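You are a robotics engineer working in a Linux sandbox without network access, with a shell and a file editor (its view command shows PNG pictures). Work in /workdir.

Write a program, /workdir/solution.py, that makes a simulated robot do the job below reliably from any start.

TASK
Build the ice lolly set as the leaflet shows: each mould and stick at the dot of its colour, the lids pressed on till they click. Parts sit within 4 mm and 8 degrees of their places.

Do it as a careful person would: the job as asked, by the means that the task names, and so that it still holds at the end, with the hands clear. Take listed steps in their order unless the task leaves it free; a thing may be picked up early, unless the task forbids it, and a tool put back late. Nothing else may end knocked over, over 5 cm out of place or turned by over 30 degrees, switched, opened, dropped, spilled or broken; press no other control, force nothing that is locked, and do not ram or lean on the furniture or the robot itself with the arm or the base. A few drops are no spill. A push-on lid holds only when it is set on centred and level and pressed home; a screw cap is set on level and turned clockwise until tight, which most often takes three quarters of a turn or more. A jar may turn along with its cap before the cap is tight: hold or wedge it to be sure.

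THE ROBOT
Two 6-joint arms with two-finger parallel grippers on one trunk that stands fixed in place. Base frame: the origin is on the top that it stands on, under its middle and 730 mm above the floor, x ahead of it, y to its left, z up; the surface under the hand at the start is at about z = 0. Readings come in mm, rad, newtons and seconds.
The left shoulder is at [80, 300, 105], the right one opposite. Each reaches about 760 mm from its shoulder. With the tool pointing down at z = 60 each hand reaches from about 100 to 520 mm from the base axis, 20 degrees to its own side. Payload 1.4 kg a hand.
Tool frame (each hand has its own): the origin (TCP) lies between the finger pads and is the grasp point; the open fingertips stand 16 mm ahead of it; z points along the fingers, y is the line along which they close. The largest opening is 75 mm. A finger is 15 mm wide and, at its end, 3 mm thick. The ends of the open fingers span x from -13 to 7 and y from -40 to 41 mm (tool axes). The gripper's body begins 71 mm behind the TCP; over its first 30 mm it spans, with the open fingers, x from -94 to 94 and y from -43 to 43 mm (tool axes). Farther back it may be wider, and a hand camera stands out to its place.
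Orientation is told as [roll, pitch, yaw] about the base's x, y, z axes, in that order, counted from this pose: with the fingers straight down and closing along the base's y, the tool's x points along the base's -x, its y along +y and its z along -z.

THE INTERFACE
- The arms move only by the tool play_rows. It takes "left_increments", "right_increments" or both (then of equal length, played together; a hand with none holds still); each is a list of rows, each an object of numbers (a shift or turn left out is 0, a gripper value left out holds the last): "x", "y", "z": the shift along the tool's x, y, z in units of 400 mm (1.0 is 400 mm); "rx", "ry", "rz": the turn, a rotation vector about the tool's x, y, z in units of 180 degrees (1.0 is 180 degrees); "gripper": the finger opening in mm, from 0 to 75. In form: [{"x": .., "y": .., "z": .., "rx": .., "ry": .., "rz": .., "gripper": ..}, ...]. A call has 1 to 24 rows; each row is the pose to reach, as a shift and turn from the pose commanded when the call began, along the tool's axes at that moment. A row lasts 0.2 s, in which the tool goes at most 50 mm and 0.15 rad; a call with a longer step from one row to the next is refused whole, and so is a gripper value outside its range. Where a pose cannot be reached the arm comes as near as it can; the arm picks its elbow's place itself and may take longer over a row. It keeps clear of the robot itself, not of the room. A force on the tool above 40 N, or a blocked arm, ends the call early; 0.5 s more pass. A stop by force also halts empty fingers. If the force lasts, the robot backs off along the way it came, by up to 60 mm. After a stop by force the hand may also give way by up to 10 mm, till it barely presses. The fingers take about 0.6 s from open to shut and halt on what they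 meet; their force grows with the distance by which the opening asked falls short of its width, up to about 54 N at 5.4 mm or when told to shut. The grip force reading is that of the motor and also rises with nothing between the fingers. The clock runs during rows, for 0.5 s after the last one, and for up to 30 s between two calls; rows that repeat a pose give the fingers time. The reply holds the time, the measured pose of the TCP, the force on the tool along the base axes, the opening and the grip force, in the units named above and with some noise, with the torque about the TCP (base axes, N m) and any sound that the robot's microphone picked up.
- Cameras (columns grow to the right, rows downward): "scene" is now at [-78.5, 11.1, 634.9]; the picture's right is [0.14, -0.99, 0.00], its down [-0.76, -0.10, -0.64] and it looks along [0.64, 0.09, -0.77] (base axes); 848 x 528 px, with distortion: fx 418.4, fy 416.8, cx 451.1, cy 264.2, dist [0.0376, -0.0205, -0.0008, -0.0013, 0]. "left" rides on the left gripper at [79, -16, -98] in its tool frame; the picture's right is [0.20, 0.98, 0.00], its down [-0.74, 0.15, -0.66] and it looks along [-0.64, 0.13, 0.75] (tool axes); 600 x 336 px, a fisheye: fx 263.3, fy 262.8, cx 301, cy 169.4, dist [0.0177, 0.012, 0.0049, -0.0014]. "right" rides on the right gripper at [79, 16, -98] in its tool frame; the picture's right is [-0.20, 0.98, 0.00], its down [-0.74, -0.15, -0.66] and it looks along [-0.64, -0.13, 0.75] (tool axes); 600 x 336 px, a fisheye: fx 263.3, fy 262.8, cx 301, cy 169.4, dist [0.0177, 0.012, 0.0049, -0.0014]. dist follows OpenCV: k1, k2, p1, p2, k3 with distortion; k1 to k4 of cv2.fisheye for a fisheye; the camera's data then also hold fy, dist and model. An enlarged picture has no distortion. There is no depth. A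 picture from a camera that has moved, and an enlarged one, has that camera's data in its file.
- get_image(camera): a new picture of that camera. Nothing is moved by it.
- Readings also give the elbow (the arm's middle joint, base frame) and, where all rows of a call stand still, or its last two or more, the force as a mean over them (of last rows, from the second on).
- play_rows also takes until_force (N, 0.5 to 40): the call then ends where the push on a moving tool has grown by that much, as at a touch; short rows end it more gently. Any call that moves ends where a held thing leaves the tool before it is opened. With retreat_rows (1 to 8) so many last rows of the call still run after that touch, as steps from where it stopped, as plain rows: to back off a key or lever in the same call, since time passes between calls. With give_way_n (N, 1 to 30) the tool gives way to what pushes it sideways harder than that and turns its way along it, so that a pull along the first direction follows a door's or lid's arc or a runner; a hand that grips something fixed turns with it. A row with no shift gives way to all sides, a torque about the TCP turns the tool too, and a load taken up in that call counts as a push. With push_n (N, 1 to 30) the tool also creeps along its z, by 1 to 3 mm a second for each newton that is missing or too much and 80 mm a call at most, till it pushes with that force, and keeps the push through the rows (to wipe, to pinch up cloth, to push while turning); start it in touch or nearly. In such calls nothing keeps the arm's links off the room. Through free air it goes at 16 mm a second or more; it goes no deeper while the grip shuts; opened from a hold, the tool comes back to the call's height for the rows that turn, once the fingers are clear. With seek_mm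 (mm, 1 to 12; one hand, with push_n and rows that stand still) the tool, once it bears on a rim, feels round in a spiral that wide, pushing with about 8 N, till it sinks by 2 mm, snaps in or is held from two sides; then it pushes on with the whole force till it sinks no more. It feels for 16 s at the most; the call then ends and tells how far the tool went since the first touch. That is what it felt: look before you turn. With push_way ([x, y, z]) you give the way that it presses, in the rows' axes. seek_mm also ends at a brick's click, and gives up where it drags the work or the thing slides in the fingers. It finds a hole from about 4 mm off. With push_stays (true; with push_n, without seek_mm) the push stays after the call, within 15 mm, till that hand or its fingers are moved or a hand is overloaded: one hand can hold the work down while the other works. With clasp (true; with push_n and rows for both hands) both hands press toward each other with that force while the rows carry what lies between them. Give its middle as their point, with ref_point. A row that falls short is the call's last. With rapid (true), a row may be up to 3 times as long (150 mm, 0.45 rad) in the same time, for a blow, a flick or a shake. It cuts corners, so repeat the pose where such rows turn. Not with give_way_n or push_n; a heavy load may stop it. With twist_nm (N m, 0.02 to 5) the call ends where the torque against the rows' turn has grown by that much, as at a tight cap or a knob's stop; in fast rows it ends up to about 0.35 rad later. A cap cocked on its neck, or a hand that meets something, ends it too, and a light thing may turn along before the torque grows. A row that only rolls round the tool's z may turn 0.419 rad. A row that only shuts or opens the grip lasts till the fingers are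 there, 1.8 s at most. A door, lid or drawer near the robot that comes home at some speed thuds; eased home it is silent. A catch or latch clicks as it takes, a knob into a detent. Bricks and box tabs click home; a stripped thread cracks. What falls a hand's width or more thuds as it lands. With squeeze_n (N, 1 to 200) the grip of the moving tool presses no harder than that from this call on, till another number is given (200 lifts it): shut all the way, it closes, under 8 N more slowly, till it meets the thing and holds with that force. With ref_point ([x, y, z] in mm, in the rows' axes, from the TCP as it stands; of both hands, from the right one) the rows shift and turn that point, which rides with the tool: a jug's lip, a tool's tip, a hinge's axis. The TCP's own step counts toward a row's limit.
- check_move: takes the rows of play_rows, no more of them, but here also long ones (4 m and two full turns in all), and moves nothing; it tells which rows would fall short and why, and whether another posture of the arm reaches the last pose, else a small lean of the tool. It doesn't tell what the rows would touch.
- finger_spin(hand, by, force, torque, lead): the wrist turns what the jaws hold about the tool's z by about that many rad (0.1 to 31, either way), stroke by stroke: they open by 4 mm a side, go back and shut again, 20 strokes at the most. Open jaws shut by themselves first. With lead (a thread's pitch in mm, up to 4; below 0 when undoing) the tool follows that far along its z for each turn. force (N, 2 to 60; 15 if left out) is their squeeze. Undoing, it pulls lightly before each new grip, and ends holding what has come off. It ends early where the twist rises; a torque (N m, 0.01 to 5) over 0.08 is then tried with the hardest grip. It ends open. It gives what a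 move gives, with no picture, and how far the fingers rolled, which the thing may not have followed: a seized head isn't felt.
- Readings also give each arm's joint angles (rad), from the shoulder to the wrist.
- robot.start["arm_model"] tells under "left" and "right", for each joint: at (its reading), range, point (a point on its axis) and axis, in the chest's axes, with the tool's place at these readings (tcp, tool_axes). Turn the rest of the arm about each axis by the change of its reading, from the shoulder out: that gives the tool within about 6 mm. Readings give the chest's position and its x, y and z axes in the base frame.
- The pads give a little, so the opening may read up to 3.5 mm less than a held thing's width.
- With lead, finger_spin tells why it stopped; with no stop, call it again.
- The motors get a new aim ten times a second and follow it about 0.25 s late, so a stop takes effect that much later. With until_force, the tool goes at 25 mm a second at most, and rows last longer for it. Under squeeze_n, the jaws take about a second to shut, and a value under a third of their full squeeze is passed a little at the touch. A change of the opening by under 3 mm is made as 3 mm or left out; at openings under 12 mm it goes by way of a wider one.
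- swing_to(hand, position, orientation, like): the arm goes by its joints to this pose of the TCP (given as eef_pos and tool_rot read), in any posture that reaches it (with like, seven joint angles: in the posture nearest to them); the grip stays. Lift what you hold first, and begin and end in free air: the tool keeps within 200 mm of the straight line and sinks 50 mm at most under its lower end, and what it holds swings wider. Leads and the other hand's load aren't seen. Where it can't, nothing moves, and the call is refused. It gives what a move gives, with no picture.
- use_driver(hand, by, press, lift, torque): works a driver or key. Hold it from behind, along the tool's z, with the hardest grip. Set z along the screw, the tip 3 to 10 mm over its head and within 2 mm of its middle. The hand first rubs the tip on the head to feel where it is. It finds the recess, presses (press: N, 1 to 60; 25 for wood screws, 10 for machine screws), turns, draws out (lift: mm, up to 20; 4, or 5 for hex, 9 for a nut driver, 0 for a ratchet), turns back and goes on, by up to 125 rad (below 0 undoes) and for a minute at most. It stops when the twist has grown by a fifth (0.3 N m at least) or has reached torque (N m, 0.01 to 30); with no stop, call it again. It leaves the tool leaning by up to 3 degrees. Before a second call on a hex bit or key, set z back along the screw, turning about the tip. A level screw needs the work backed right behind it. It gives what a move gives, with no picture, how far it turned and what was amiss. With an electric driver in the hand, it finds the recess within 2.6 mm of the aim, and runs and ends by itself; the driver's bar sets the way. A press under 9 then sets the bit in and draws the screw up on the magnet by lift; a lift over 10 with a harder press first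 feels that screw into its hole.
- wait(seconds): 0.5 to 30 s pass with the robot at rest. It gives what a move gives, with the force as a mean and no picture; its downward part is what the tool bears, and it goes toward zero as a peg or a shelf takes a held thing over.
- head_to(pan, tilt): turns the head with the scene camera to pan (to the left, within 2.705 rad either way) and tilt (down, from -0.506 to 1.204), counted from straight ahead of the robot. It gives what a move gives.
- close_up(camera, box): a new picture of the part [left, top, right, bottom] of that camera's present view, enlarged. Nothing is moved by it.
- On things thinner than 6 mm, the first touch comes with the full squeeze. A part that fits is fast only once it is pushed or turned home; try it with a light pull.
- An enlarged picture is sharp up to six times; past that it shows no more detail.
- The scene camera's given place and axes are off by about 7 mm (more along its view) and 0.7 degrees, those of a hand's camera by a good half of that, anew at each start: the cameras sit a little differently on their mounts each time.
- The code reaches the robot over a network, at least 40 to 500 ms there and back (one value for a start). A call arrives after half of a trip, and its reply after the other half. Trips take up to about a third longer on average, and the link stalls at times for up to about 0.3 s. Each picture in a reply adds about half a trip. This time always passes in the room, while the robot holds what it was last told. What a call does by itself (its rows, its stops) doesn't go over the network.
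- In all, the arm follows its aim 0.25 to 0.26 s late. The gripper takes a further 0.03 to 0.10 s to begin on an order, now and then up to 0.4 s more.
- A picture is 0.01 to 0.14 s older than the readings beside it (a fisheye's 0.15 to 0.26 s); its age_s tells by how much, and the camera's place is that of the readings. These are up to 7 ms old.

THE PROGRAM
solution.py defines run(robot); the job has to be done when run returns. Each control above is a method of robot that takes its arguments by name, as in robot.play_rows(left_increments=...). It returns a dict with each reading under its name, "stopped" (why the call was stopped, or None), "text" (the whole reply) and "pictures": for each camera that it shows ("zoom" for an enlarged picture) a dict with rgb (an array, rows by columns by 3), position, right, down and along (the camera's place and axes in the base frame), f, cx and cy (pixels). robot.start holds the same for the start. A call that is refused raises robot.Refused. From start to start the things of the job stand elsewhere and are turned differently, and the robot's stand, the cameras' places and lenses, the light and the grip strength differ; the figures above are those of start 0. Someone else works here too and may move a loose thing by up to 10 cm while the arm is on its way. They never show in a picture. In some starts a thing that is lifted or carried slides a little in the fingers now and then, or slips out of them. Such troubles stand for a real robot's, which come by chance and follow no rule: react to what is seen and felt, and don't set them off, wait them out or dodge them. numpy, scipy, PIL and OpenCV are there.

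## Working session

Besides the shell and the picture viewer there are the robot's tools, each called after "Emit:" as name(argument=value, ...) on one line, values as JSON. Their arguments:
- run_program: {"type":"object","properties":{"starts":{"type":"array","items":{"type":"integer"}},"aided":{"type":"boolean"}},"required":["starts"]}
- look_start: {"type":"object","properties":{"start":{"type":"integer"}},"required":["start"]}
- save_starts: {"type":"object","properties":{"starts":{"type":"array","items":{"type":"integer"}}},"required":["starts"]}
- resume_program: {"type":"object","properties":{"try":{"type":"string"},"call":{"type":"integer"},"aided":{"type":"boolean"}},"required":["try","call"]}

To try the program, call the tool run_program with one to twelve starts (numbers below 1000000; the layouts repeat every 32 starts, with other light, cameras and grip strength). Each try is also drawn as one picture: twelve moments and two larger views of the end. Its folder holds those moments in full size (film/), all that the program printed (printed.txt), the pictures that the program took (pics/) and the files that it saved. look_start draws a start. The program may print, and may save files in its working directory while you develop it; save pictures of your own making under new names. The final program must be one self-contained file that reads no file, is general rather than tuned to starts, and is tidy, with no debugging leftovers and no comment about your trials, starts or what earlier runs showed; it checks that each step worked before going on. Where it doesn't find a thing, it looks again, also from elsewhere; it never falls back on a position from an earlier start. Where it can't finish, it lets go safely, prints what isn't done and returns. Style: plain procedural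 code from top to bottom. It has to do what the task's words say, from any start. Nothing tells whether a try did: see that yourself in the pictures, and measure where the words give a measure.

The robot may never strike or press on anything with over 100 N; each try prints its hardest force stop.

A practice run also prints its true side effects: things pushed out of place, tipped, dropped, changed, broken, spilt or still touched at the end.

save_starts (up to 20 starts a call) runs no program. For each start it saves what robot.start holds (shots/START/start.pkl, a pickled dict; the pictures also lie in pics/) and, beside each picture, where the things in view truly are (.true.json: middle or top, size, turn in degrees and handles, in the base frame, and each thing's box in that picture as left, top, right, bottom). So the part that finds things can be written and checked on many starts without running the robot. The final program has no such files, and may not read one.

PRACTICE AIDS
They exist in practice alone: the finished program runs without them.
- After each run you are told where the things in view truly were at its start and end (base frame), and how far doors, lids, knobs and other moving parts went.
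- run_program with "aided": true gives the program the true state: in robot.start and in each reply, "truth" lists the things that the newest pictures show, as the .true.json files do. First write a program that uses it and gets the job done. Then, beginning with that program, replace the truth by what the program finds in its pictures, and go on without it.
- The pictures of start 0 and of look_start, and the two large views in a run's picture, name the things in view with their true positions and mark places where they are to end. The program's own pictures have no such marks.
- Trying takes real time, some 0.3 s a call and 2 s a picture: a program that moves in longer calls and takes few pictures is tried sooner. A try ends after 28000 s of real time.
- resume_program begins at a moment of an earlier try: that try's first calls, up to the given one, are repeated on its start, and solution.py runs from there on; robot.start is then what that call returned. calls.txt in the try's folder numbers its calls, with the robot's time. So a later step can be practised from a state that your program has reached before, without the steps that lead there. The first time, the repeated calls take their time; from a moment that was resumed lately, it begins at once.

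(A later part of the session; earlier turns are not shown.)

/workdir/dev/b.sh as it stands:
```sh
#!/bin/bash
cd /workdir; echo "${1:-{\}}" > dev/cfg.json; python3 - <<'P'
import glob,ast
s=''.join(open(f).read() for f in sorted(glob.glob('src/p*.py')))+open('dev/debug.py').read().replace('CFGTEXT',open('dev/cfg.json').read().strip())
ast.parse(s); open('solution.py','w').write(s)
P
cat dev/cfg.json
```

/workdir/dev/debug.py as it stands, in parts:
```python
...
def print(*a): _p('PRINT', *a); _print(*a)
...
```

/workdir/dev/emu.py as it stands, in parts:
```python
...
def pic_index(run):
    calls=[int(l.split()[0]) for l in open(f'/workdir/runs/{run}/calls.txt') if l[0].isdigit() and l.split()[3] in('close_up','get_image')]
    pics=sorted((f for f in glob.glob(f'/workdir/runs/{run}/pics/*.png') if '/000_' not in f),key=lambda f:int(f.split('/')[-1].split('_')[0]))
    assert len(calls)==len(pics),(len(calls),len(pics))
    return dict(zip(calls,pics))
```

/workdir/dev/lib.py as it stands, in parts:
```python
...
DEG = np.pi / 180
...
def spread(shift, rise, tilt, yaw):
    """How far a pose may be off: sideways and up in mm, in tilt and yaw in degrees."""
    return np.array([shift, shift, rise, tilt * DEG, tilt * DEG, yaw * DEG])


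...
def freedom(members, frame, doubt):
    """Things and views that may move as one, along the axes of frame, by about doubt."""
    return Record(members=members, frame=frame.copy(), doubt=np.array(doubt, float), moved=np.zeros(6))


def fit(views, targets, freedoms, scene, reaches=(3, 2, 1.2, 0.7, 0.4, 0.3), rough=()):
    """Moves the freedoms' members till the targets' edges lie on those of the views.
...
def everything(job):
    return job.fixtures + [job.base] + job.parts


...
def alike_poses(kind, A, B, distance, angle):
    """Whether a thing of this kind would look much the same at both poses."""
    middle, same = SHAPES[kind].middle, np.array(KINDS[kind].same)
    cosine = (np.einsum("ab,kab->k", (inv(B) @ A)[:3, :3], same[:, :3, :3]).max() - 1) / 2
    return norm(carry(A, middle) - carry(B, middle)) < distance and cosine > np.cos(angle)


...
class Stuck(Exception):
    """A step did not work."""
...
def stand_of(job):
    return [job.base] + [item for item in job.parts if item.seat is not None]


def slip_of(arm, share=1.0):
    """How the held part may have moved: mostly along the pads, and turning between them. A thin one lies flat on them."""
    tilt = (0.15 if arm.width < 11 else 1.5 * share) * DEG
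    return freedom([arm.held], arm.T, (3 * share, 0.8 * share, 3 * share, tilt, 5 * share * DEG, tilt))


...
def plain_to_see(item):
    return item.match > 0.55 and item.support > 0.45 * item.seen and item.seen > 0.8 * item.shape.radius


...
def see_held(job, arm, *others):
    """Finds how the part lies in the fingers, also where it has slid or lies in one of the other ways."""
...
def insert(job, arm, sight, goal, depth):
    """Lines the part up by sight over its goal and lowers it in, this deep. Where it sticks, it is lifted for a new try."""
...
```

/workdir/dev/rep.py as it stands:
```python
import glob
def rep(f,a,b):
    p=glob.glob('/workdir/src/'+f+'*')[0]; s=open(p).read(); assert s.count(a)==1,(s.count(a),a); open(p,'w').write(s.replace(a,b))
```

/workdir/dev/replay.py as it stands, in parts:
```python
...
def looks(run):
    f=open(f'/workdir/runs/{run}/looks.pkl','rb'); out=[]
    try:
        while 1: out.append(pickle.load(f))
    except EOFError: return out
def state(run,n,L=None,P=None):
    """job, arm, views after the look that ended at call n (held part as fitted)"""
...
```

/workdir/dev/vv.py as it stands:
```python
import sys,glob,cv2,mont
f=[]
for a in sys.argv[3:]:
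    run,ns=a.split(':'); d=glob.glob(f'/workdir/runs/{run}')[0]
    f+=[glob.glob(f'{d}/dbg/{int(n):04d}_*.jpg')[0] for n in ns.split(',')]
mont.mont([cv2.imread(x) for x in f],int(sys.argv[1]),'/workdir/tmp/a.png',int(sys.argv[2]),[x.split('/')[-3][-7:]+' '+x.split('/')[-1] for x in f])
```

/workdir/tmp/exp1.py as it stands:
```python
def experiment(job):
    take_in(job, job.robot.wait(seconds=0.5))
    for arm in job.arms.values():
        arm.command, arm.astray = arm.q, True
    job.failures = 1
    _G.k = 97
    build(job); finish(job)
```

View /workdir/tmp/a.png

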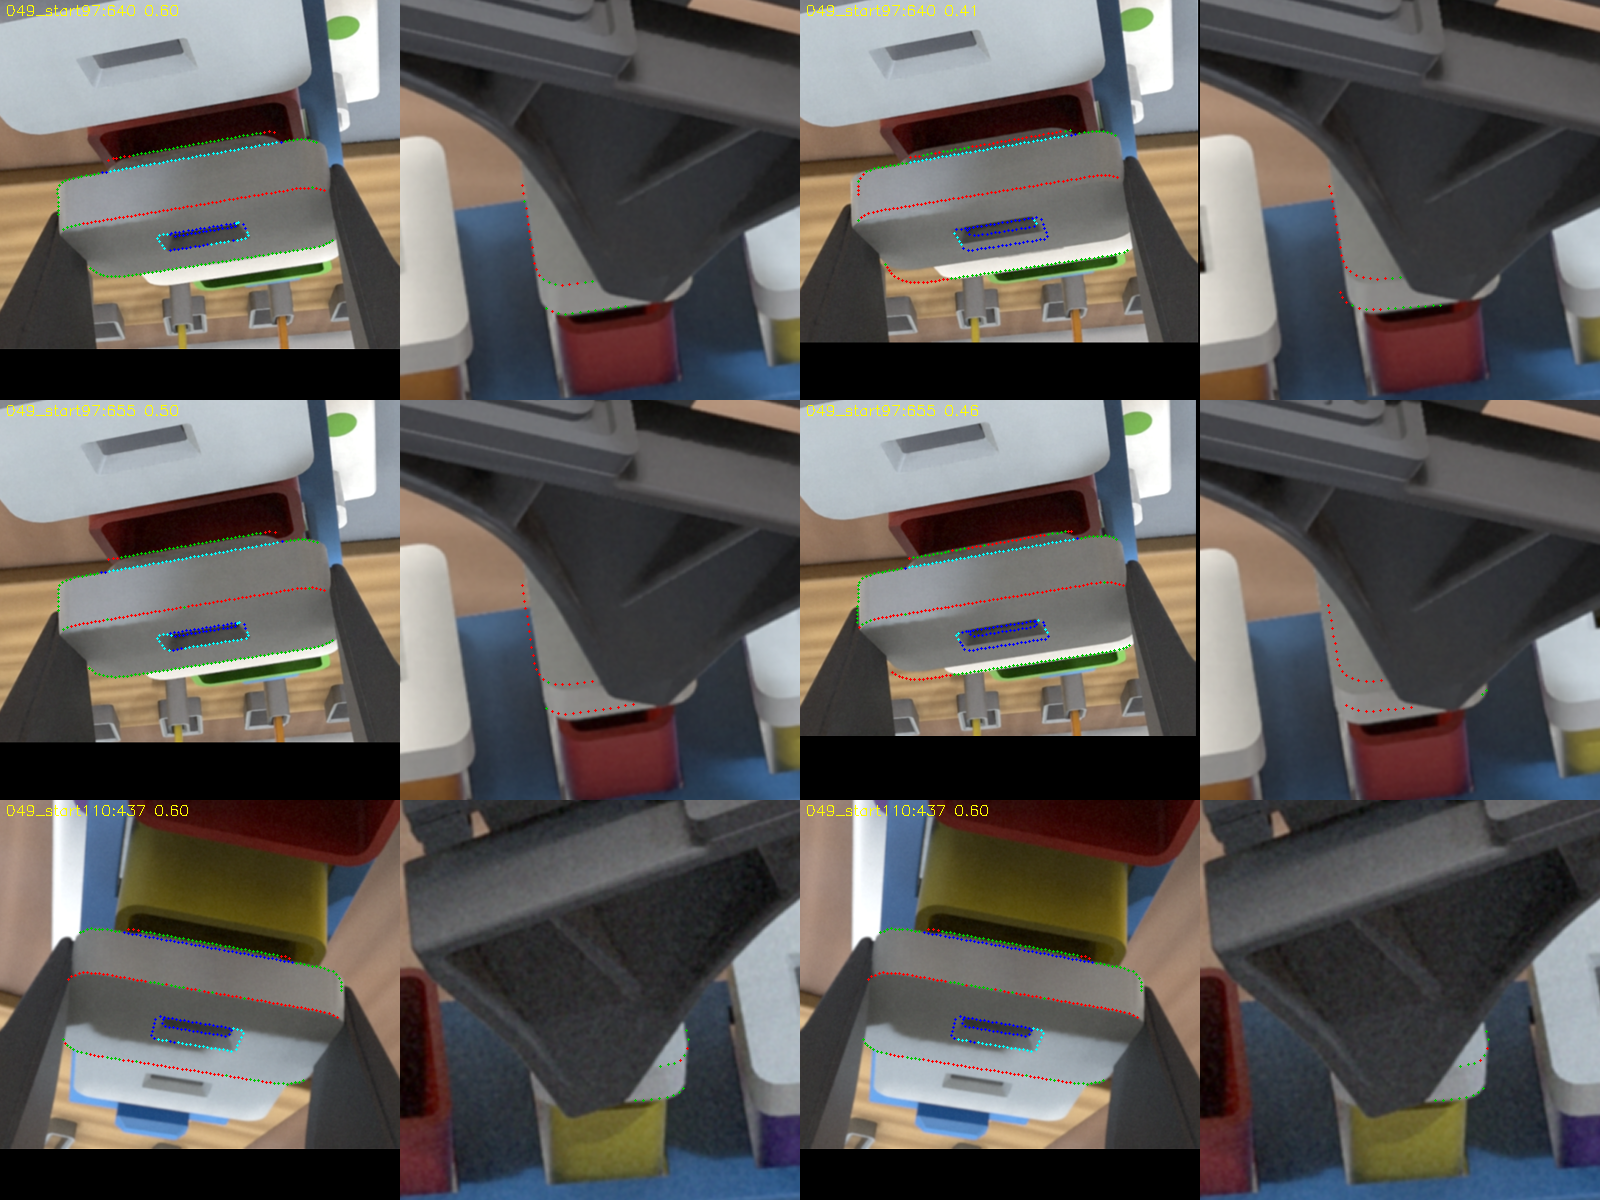

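```bash
cd /workdir; grep -n "def alike_poses" -A12 src/p*.py; cat > dev/r7.py <<'E'
from replay import *
rows=[]
for run in sorted(glob.glob('runs/049_*')):
    run=run[5:]; L=looks(run); P=pic_index(run)
    for k,l in enumerate(L):
        if l[1]=='aim' and L[k-1][1]=='aim' and l[3]==sys.argv[1]:
            try: job,arm,views=state(run,l[0],L,P)
            except Exception as e: continue
            item=arm.held; row=[]; T1=views[1].T
            for share in (.5,.1):
                item.T=arm.T@L[k-1][-1]; f=S.slip_of(arm,share); views[1].T=T1
                S.fit(views,[item],[f,S.freedom(views[1:],arm.T,S.spread(.7,.7,.02,.02))],S.everything(job))
                row+=[100*item.match,item.support,np.linalg.norm(f.moved[:3]),np.degrees(np.linalg.norm(f.moved[3:]))]
            rows.append(row)
            if abs(row[1]-row[5])>20 or row[4]<62: print(run,l[0],np.array(row))
print(len(rows),np.mean(rows,0))
E
python3 dev/r7.py lid; python3 dev/r7.py stick
```

```text
src/p5_survey.py:284:def alike_poses(kind, A, B, distance, angle):
src/p5_survey.py-285-    """Whether a thing of this kind would look much the same at both poses."""
src/p5_survey.py-286-    middle, same = SHAPES[kind].middle, np.array(KINDS[kind].same)
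src/p5_survey.py-287-    cosine = (np.einsum("ab,kab->k", (inv(B) @ A)[:3, :3], same[:, :3, :3]).max() - 1) / 2
src/p5_survey.py-288-    return norm(carry(A, middle) - carry(B, middle)) < distance and cosine > np.cos(angle)
src/p5_survey.py-289-
src/p5_survey.py-290-
src/p5_survey.py-291-def nearest_pose(item, T):
src/p5_survey.py-292-    """Of the poses in which the item looks as at T, the one that is least turned from its own."""
src/p5_survey.py-293-    return min(T @ KINDS[item.kind].same, key=lambda other: gap_between(other, item.T)[1])
src/p5_survey.py-294-
src/p5_survey.py-295-
src/p5_survey.py-296-def play_of(item, shift, rise, tilt, yaw):
049_start101 419 [ 69.  129.6   1.4   0.4  79.5 175.    0.2   0.1]
049_start101 433 [ 69.  126.8   1.    0.4  79.9 172.8   0.3   0.1]
049_start110 437 [60.6 59.2  0.9  0.8 60.7 59.2  0.   0.2]
049_start113 423 [ 72.2 116.6   1.1   5.5  37.5 -34.8   0.    0.3]
049_start113 491 [ 61.   96.7   0.6   0.8  68.9 127.9   0.1   0.4]
049_start113 526 [ 78.5 178.7   0.5   0.4  73.  158.    0.1   0.3]
049_start115 508 [ 80.6 156.    0.2   0.8  76.5 122.    0.1   0.3]
049_start97 625 [47.9 27.1  2.2  6.8 61.5 95.1  0.   0. ]
049_start97 640 [43.1  9.6  1.6  8.4 59.2 80.5  0.1  0.1]
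049_start97 655 [ 43.   13.4   2.3   4.2  62.5 101.3   0.    0.1]
58 [ 80.5 173.2   0.5   0.8  81.  175.4   0.1   0.2]
049_start125 720 [ 86.5 248.    0.9   0.4  80.  203.6   0.1   0.1]
40 [ 95.1 267.9   0.3   0.2  94.9 267.2   0.1   0.1]
```

```bash
cd /workdir; python3 - <<'E'
import sys; sys.path.insert(0,'dev')
from rep import rep
rep('p8','''    freedoms = [slip_of(arm, 0.5), freedom(stand_of(job)''','''    freedoms = [slip_of(arm, 0.5 if afresh else 0.15), freedom(stand_of(job)''')
rep('p8','''    if not plain_to_see(item):
        see_held(job, arm)
    if not plain_to_see(item):
        raise Stuck(f"the {item.colour} {item.kind} does not show in the fingers")
''','''    unmoved = item.match > 0.45 and alike_poses(item.kind, arm.grasp, expected, 1.5, 2 * DEG)
    if not unmoved and not plain_to_see(item):
        see_held(job, arm)
        if not plain_to_see(item):
            raise Stuck(f"the {item.colour} {item.kind} does not show in the fingers")
''')
E
grep -n -B14 -A12 "is not in its place" runs/049_start123/log.txt | cut -c1-260; echo; grep -n -B10 -A14 "PRINT Trying" runs/049_start121/log.txt | cut -c1-260
```

```text
209-[325 431s 401r]     route right 2 gaps 18 18 21 [ 0.8  0.5  1.1  1.1 -0.3 -0.6]
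210-[328 434s 405r]   stand [-0.  -0.1  0.   0.  -0.  -0. ] 0.45
211-[330 434s 407r]   look aim hand [-1.2 -0.7 -1.1 -0.1 -0.2  0. ] | [-0.5 -0.3  0.9 -1.2  0.6 -0.9] [-0.  -0.6  0.   0.  -0.   0.4] | mould 0.88/211 base 0.66/388 deck 0.90/1204 mould 0.84/269 mould 0.87/276
212-[332 438s 409r]     settle (2, 2) x 2 z 156.9 left [0.1 0.7 2.4] 0.3deg F [-1.2 -2.6 -2.1]
213-[335 441s 410r]     settle (1.2, 3) x 3 z 147.9 left [-1.6  0.1 -0. ] 0.2deg F [1.8 2.5 1.6]
214-[337 441s 413r]   look aim hand [-0.2 -0.2 -0.4 -0.1 -0.1 -0. ] | [ 0.3  0.2 -0.7  0.2 -0.7 -0.1] [-0.1 -0.3  0.   0.  -0.   0.1] | mould 0.76/214 base 0.51/469 deck 0.88/1225 mould 0.78/288 mould 0.89/269
215-[342 447s 418r]     settle (0.9, 7) x 5 z 144.4 left [0.6 0.1 0.3] 0.2deg F [3.2 5.6 2.3]
216-[343 448s 419r]     settle (1.2, 2) x 1 z 126.9 left [-0.2 -0.6  0.2] 0.1deg F [4.9 5.8 2.4]
217-[344 450s 419r]     settle (1.2, 2) x 1 z 113.9 left [ 0.1 -0.2  0.1] 0.1deg F [2.7 2.8 1. ]
218-[345 451s 421r]     settle (1.2, 2) x 1 z 100.9 left [-0.  -0.2 -1. ] 0.1deg F [3.5 4.  1.6]
219-[346 452s 422r]     settle (1.2, 2) x 1 z 84.9 left [-0.3 -0.4 -1. ] 0.2deg F [1.2 1.5 1.9]
220-[347 453s 423r]     fingers 31.0 -> 31.1 0.1
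221-[350 455s 426r]   look place hand [ 1.8 -1.1  0.7  0.1 -0.2  0.1] | [-5.2  0.7  2.8  1.3  1.5 -2.1] | mould 0.84/165 deck 0.97/1004
222-[350 455s 426r] FAILED red mould [399.3  14.5  52.4] yaw -262.8 tilt 1.9 m 0.84/165 off [-1.5 -4.1  2.9]
223:[350 455s 426r] PRINT Trying again: the red mould is not in its place
224-[351 458s 426r]     route right 52 gaps 25 25 80 [ 0.  -0.6  1.2  1.4  0.   0. ]
225-[354 462s 432r] PLAN red mould [399.3  14.5  52.4] yaw -262.8 tilt 1.9 m 0.84/165 x -20 right cost 3.8 skew 0 tilt 33 ['22 [ 0.   8.2 76.3] [ 0.  -0.6 -0.8]'] 
226-[354 462s 432r]     route right 51 gaps 80 30 30 [ 0.8  0.4  1.3  0.9 -0.4 -0.6]
227-[356 469s 434r]     settle (3, 2) x 1 z 128.3 left [-0.1  0.8  1.5] 0.2deg F [4.  4.8 3. ]
228-[358 469s 436r]   look come_to hand [ 0.5 -0.9 -1.3 -0.  -0.1  0. ] | [-0.6  0.4  0.3 -0.4  0.3 -0.6] | mould 0.81/187
229-[359 471s 437r]     settle (1.5, 3) x 1 z 115.7 left [-0.8 -0.3 -2.7] 0.7deg F [-0.7 -0.8  1.3]
230-[360 473s 437r]     settle (1.1, 4) x 1 z 91.7 left [0.8 0.7 1.1] 0.1deg F [-2.6 -3.1 -0.4]
231-[361 474s 438r]     fingers 0 45 -> 21.4 43.4
232-[364 477s 443r]   look see_held hand [ 0.2 -0.4 -0.  -0.1 -0.  -0. ] | [-1.5  1.   4.3  1.3 -0.4 -1.3] | mould 0.78/203
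233-[364 477s 443r]     route right 3 gaps 18 18 20 [ 0.8  0.4  1.3  1.  -0.3 -0.6]
234-[367 479s 446r]   stand [-0.2 -1.6 -0.   0.  -0.   0. ] 0.22
235-[369 479s 449r]   look aim hand [-1.5  0.4 -2.  -0.  -0.1  0.2] | [-0.3  0.   0.4  0.1 -0.1 -0. ] [ 0.3  1.2  0.   0.  -0.  -0. ] | mould 0.80/244 base 0.62/390 deck 0.90/1244 mould 0.85/272 mould 0.90/279

98-[159 217s 203r]   look place hand [-0.7 -0.6  0.1 -0.   0.1  0.1] | [-0.   0.4 -0.3  0.   0.3  0.2] | frame 0.96/191 base 0.71/1371
99-[159 217s 203r] PLACED blue frame [ 361.8 -121.4   45.7] yaw -109.2 tilt 0.3 m 0.96/191 off [-0.4 -0.2 -0.3]
100-[161 217s 206r] PLAN blue deck [ 367.9 -217.8   24. ] yaw 2.3 tilt 0.0 m 0.85/1377 x 0 right cost 1.8 skew 0 tilt 32 ['17 [ 0.  -7.  10.5] [ 0.   0.5 -0.9]'] 
101-[161 217s 206r]     route right 19 gaps 21 21 33 [0.1 0.1 1.9 1.1 0.5 1.5]
102-[163 223s 208r]     settle (3, 2) x 1 z 68.5 left [-0.   0.8 -1.8] 0.2deg F [-0.4  1.4  2. ]
103-[165 223s 210r]   look come_to hand [-0.5 -1.6 -0.4  0.1 -0.1 -0.1] | [ 0.5 -0.4 -0.  -0.2 -0.2 -0. ] | deck 0.95/2388
104-[167 226s 210r]     settle (1.5, 3) x 2 z 55.5 left [0.8 0.2 0.7] 0.2deg F [ 3.2 -0.5  0.7]
105-[168 228s 211r]     settle (1.1, 4) x 1 z 31.5 left [-0.2  0.1 -0.5] 0.2deg F [-2.2 -0.1  0.8]
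106-[169 229s 212r]     fingers 0 45 -> 16.0 40.2
107-[170 231s 213r]    TEXT ['stopped in row 6 (right hand): the held thing left the tool; the commanded pose is now the measured one']
108:[170 231s 213r] PRINT Trying again: the right arm was stopped: stopped in row 6 (right hand): the held thing left the tool; the commanded pose is now the measured one
109-[171 233s 214r] FORGET clear_hands blue deck [ 368.7 -218.2   60.4] yaw 2.3 tilt 0.5 m 0.95/2388
110-[172 234s 215r]     route right 51 gaps 43 43 80 [ 0.  -0.6  1.2  1.4  0.   0. ]
111-[176 238s 220r]   stand [-0.2  0.2 -0.  -0.  -0.   0. ] 0.71
112-[179 238s 224r] survey ('scene',) missing []
113-[179 238s 224r]     blue deck [ 369.8 -219.2   24. ] yaw 2.6 tilt 0.0 m 0.87/1357
114-[180 238s 225r] PLAN blue deck [ 369.8 -219.2   24. ] yaw 2.6 tilt 0.0 m 0.87/1357 x 0 right cost 2.0 skew 0 tilt 34 ['17 [ 0.  -7.   9.8] [ 0.   0.6 -0.8]'] 
115-[180 238s 225r]     route right 51 gaps 80 33 33 [0.  0.2 1.9 1.1 0.6 1.6]
116-[182 248s 228r]     settle (3, 2) x 1 z 67.8 left [ 1.  -0.3 -0.6] 0.4deg F [0.7 0.8 1.2]
117-[184 248s 230r]   look come_to hand [-0.5 -1.5 -0.7  0.   0.  -0. ] | [ 0.6 -0.3 -0.  -0.2 -0.2 -0. ] | deck 0.94/2411
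118-[185 250s 230r]     settle (1.5, 3) x 1 z 54.8 left [-0.8 -1.  -1.1] 0.3deg F [-0.4 -0.5  1.1]
119-[186 251s 231r]     settle (1.1, 4) x 1 z 30.8 left [-0.3 -0.7 -1.2] 0.2deg F [ 0.8 -0.4  2.1]
120-[187 253s 232r]     fingers 0 45 -> 16.0 40.1
121-[190 255s 236r]   look see_held hand [ 0.2 -0.2 -0.1 -0.1 -0.   0. ] | [-0.7 -0.4  0.1  0.1 -0.2  0. ] | deck 0.94/1914
122-[190 255s 236r]     route right 76 gaps 43 21 21 [ 0.9  0.6  1.2  1.1 -0.5 -1.1]
--
174-[291 373s 341r]     settle (1.2, 2) x 1 z 107.5 left [-0.6 -0.1 -0.9] 0.1deg F [ 0.7 -0.2  0.6]
175-[293 375s 343r]     settle (1.2, 2) x 2 z 91.5 left [-1.1  1.2 -1. ] 0.5deg F [-2.4  2.8 -2.4]
176-[294 376s 344r]     fingers 31.0 -> 31.1 0.1
177-[297 378s 347r]   look place hand [-0.5  0.6  1.1 -0.1  0.2 -0. ] | [-0.8 -0.4  0.9 -0.1  0.   0.4] | mould 0.80/286 deck 0.99/1165
178-[297 378s 347r] PLACED red mould [412.1  21.7  50.4] yaw -108.9 tilt 0.1 m 0.80/286 off [-0.1 -0.2  0.9]
179-[299 378s 350r] PLAN orange mould [547.8 317.5  37.5] yaw -68.8 tilt 0.0 m 0.74/165 x -60 left cost 3.4 skew 0 tilt 43 ['22 [ 0.  -9.6 75.2] [ 0.   0.7 -0.7]'] 
180-[299 378s 350r]     route left 32 gaps 32 24 32 [-0.   0.3  1.6  0.5  0.3  0.3]
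181-[302 386s 352r]     settle (3, 2) x 2 z 112.2 left [-1.7  1.9 -3.7] 0.4deg F [1.6 0.3 2.2]
182-[304 386s 355r]   look come_to hand [-0.5  0.1 -0.3 -0.1 -0.   0.1] | [ 0.7  0.5  0.   0.1 -0.  -0.3] | mould 0.59/127
183-[304 386s 355r] FORGET come_to orange mould [548.5 318.   37.5] yaw -69.1 tilt 0.1 m 0.61/125
184:[304 386s 355r] PRINT Trying again: the orange mould is not where it was
185-[305 389s 356r]     route left 43 gaps 32 32 80 [ 0.  -0.6  1.2  1.4  0.   0. ]
186-[309 393s 361r]   stand [-0.1  0.4  0.  -0.   0.   0. ] 0.45
187-[312 393s 366r] survey ('scene',) missing []
188-[312 393s 366r]     orange mould [547.9 317.6  37.5] yaw -248.9 tilt 0.0 m 0.80/145
189-[313 393s 369r] PLAN orange mould [547.9 317.6  37.5] yaw -248.9 tilt 0.0 m 0.80/145 x -60 left cost 3.9 skew 0 tilt 20 ['22 [ 0.   4.9 75.6] [ 0.  -0.3 -0.9]'] 
190-[313 393s 369r]     route left 48 gaps 80 30 30 [0.  0.8 0.8 1.3 0.1 0.3]
191-[315 403s 371r]     settle (3, 2) x 1 z 112.6 left [ 0.   0.7 -1. ] 0.1deg F [6.3 0.3 3.8]
192-[317 403s 373r]   look come_to hand [-2.5 -1.1 -1.2 -0.2 -0.1  0.1] | [-1.5 -1.   0.   0.3  0.1  0.1] | mould 0.91/172
193-[320 407s 374r]     settle (1.5, 3) x 3 z 99.7 left [-1.7  0.1 -4.2] 0.4deg F [-1.5  0.5 -0.4]
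194-[324 411s 379r]     settle (1.1, 4) x 4 z 75.7 left [-1.7 -0.1 -0.9] 0.1deg F [5.  0.3 2.1]
195-[325 413s 380r]     fingers 0 45 -> 21.3 41.0
196-[328 415s 383r]   look see_held hand [ 0.2  1.3  0.6 -0.2 -0.  -0.1] | [ 0.6  1.3  0.   1.1  0.1 -0.4] | mould 0.94/201
197-[328 415s 383r]     route left 38 gaps 31 22 22 [-0.6  0.6  0.9  1.3  0.1  0.2]
198-[331 420s 389r]   stand [ 0. -0.  0. -0.  0.  0.] 0.44
```

```bash
cd /workdir; sed -n 190,210p runs/049_start123/log.txt | cut -c1-250; python3 dev/vv.py 2 1000 049_start123:330,337,350,358 049_start121:304
```

```text
[292 374s 355r]     route left 66 gaps 27 8 8 [ 0.3  0.3  1.7  1.2  0.1 -0.9]
[295 386s 362r]     settle (3, 2) x 1 z 58.0 left [-0.6  0.3  1.1] 0.2deg F [ 3.9  0.6 -0.6]
[297 386s 364r]   look come_to hand [ 2.1 -0.9 -0.3 -0.1 -0.2  0.2] | [0.1 0.5 0.  0.6 0.5 0.7] | mould 0.95/379
[298 388s 364r]     settle (1.5, 3) x 1 z 45.0 left [-0.6  0.1 -0.1] 0.3deg F [0.4 1.  1.4]
[300 391s 365r]     settle (1.1, 4) x 2 z 21.0 left [-0.6  0.2 -0.2] 0.2deg F [2.2 0.6 0.7]
[301 392s 366r]     fingers 0 45 -> 38.2 43.7
[304 394s 370r]   look see_held hand [ 2.1  1.6  0.5  0.   0.  -0.1] | [ 0.  -0.8  0.4 -1.  -0.5 -0.3] | mould 0.80/298
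[304 394s 370r]     route left 63 gaps 9 9 80 [-0.6  0.1  1.4  1.1 -0.6  0.9]
[308 403s 378r]   look see_held hand [-1.1 -1.9 -1.8 -0.  -0.1 -0.2] | [ 0.6 -0.1 -0.9  0.8  1.   0.4] | mould 0.96/366
[308 403s 378r]     route right 70 gaps 80 25 25 [ 1.6 -0.6  2.4  0.3 -0.9  1.8]
[311 410s 383r]   look hand_over hand [-1.4  0.9 -0.2 -0.1 -0.1 -0.3] | [ 1.1 -0.4 -1.9  0.2  0.1  0.2] | mould 0.97/301
[312 412s 384r]     settle (1.5, 3) x 1 z 243.0 left [-0.4 -0.7 -2.8] 0.5deg F [-1.3  1.6  2.7]
[315 415s 386r]     settle (0.8, 3) x 3 z 235.4 left [ 0.6 -0.2 -0.4] 0.3deg F [0.  1.8 1.3]
[316 417s 387r]     fingers 0 45 -> 21.1 43.1
[317 418s 388r]     fingers 47.0 -> 47.2 0.0
[318 420s 389r]     route left 35 gaps 32 32 80 [ 0.  -0.6  1.2  1.4  0.   0. ]
[321 423s 394r]   look see_held hand [ 0.9  0.1 -0.3 -0.2  0.1  0. ] | [-0.7  0.4 -1.9 -0.3  0.4  0. ] | mould 0.94/334
[321 423s 394r]     route right 80 gaps 60 20 20 [ 0.8  0.5  1.1  1.1 -0.3 -0.6]
[325 431s 401r]   stand [ 0.1  1.2  0.   0.  -0.  -0.5] 0.43
[325 431s 401r]     route right 2 gaps 18 18 21 [ 0.8  0.5  1.1  1.1 -0.3 -0.6]
[328 434s 405r]   stand [-0.  -0.1  0.   0.  -0.  -0. ] 0.45
```

View /workdir/tmp/a.png

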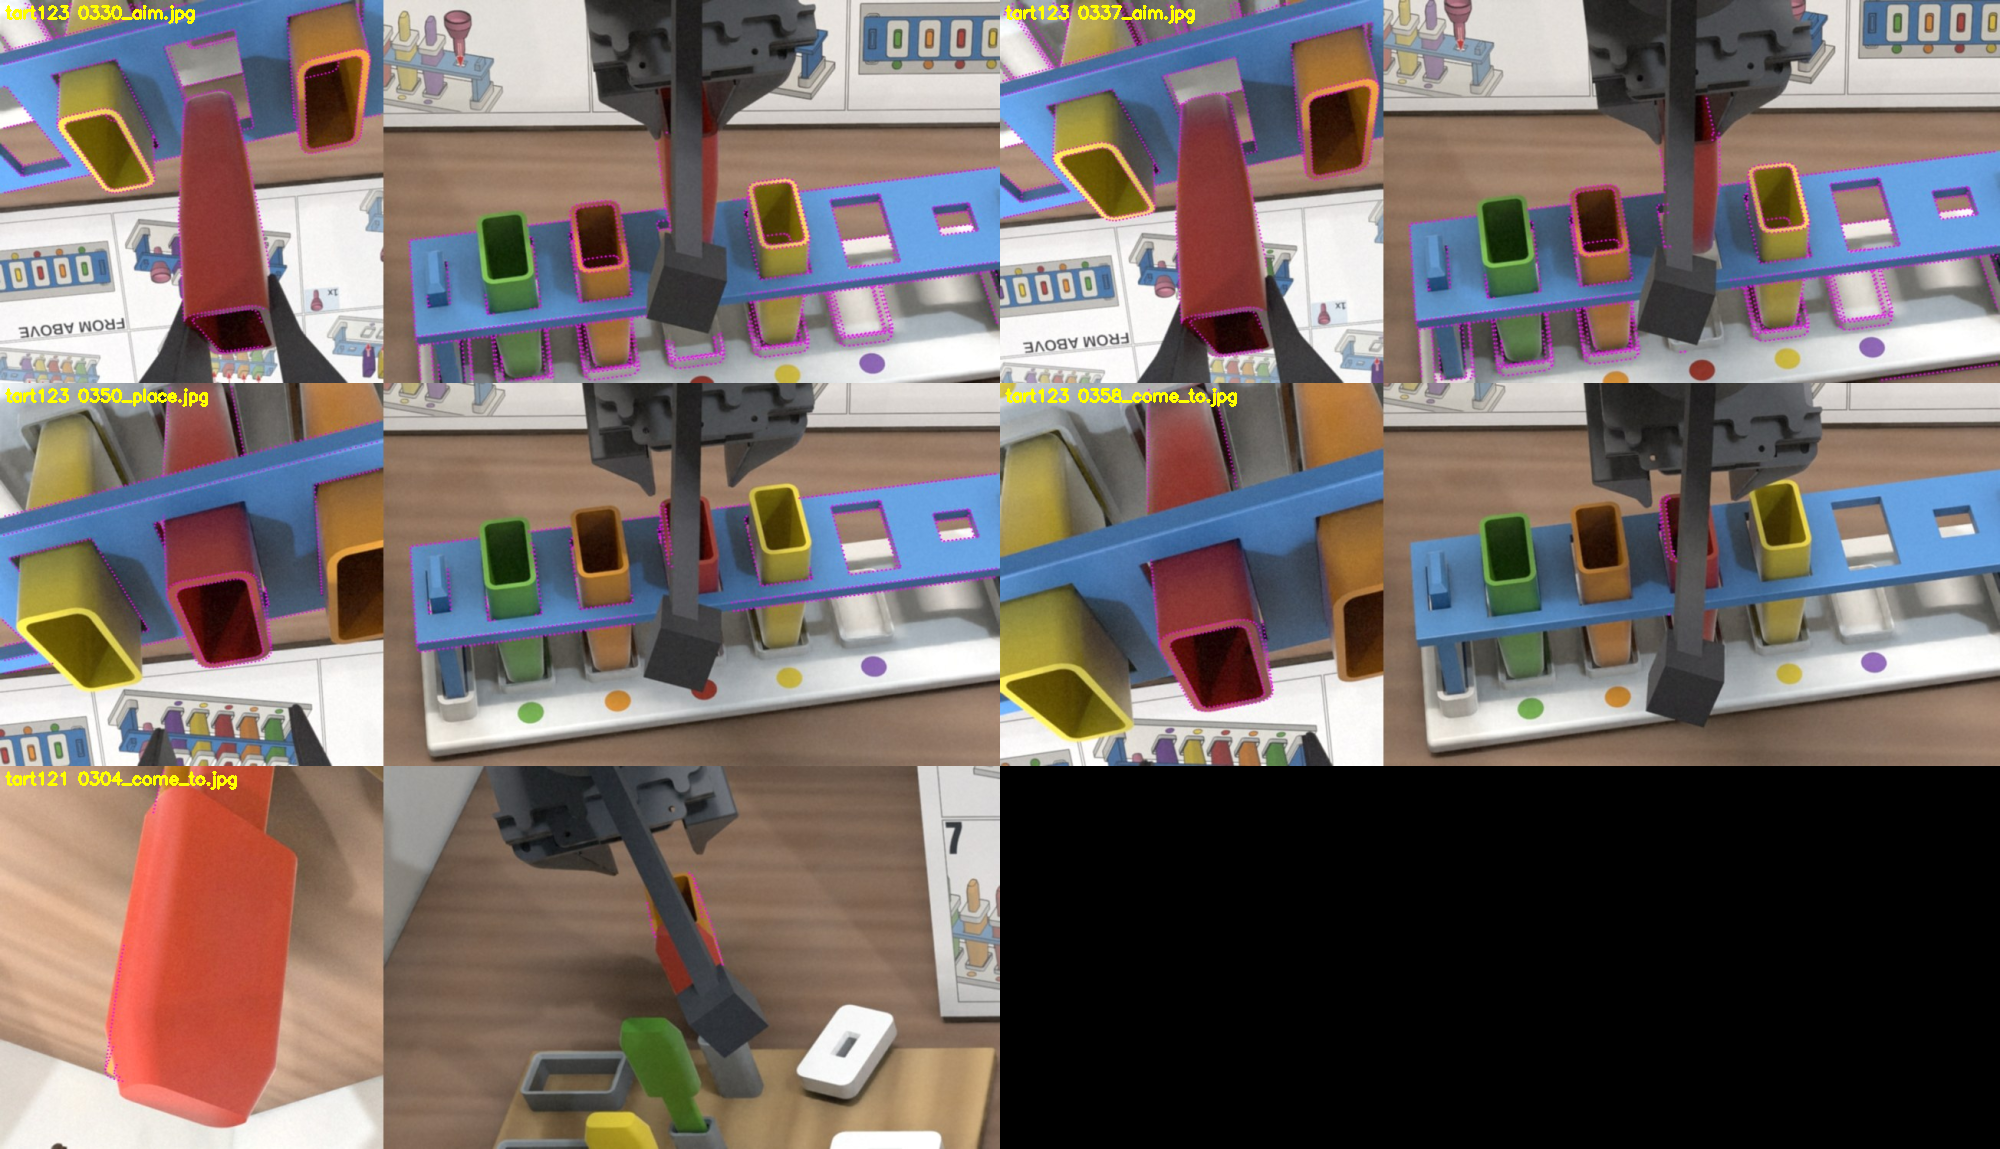

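```bash
cd /workdir; dev/b.sh '{}'; python3 -m pyflakes solution.py 2>/dev/null | head
```

```text
{}
```

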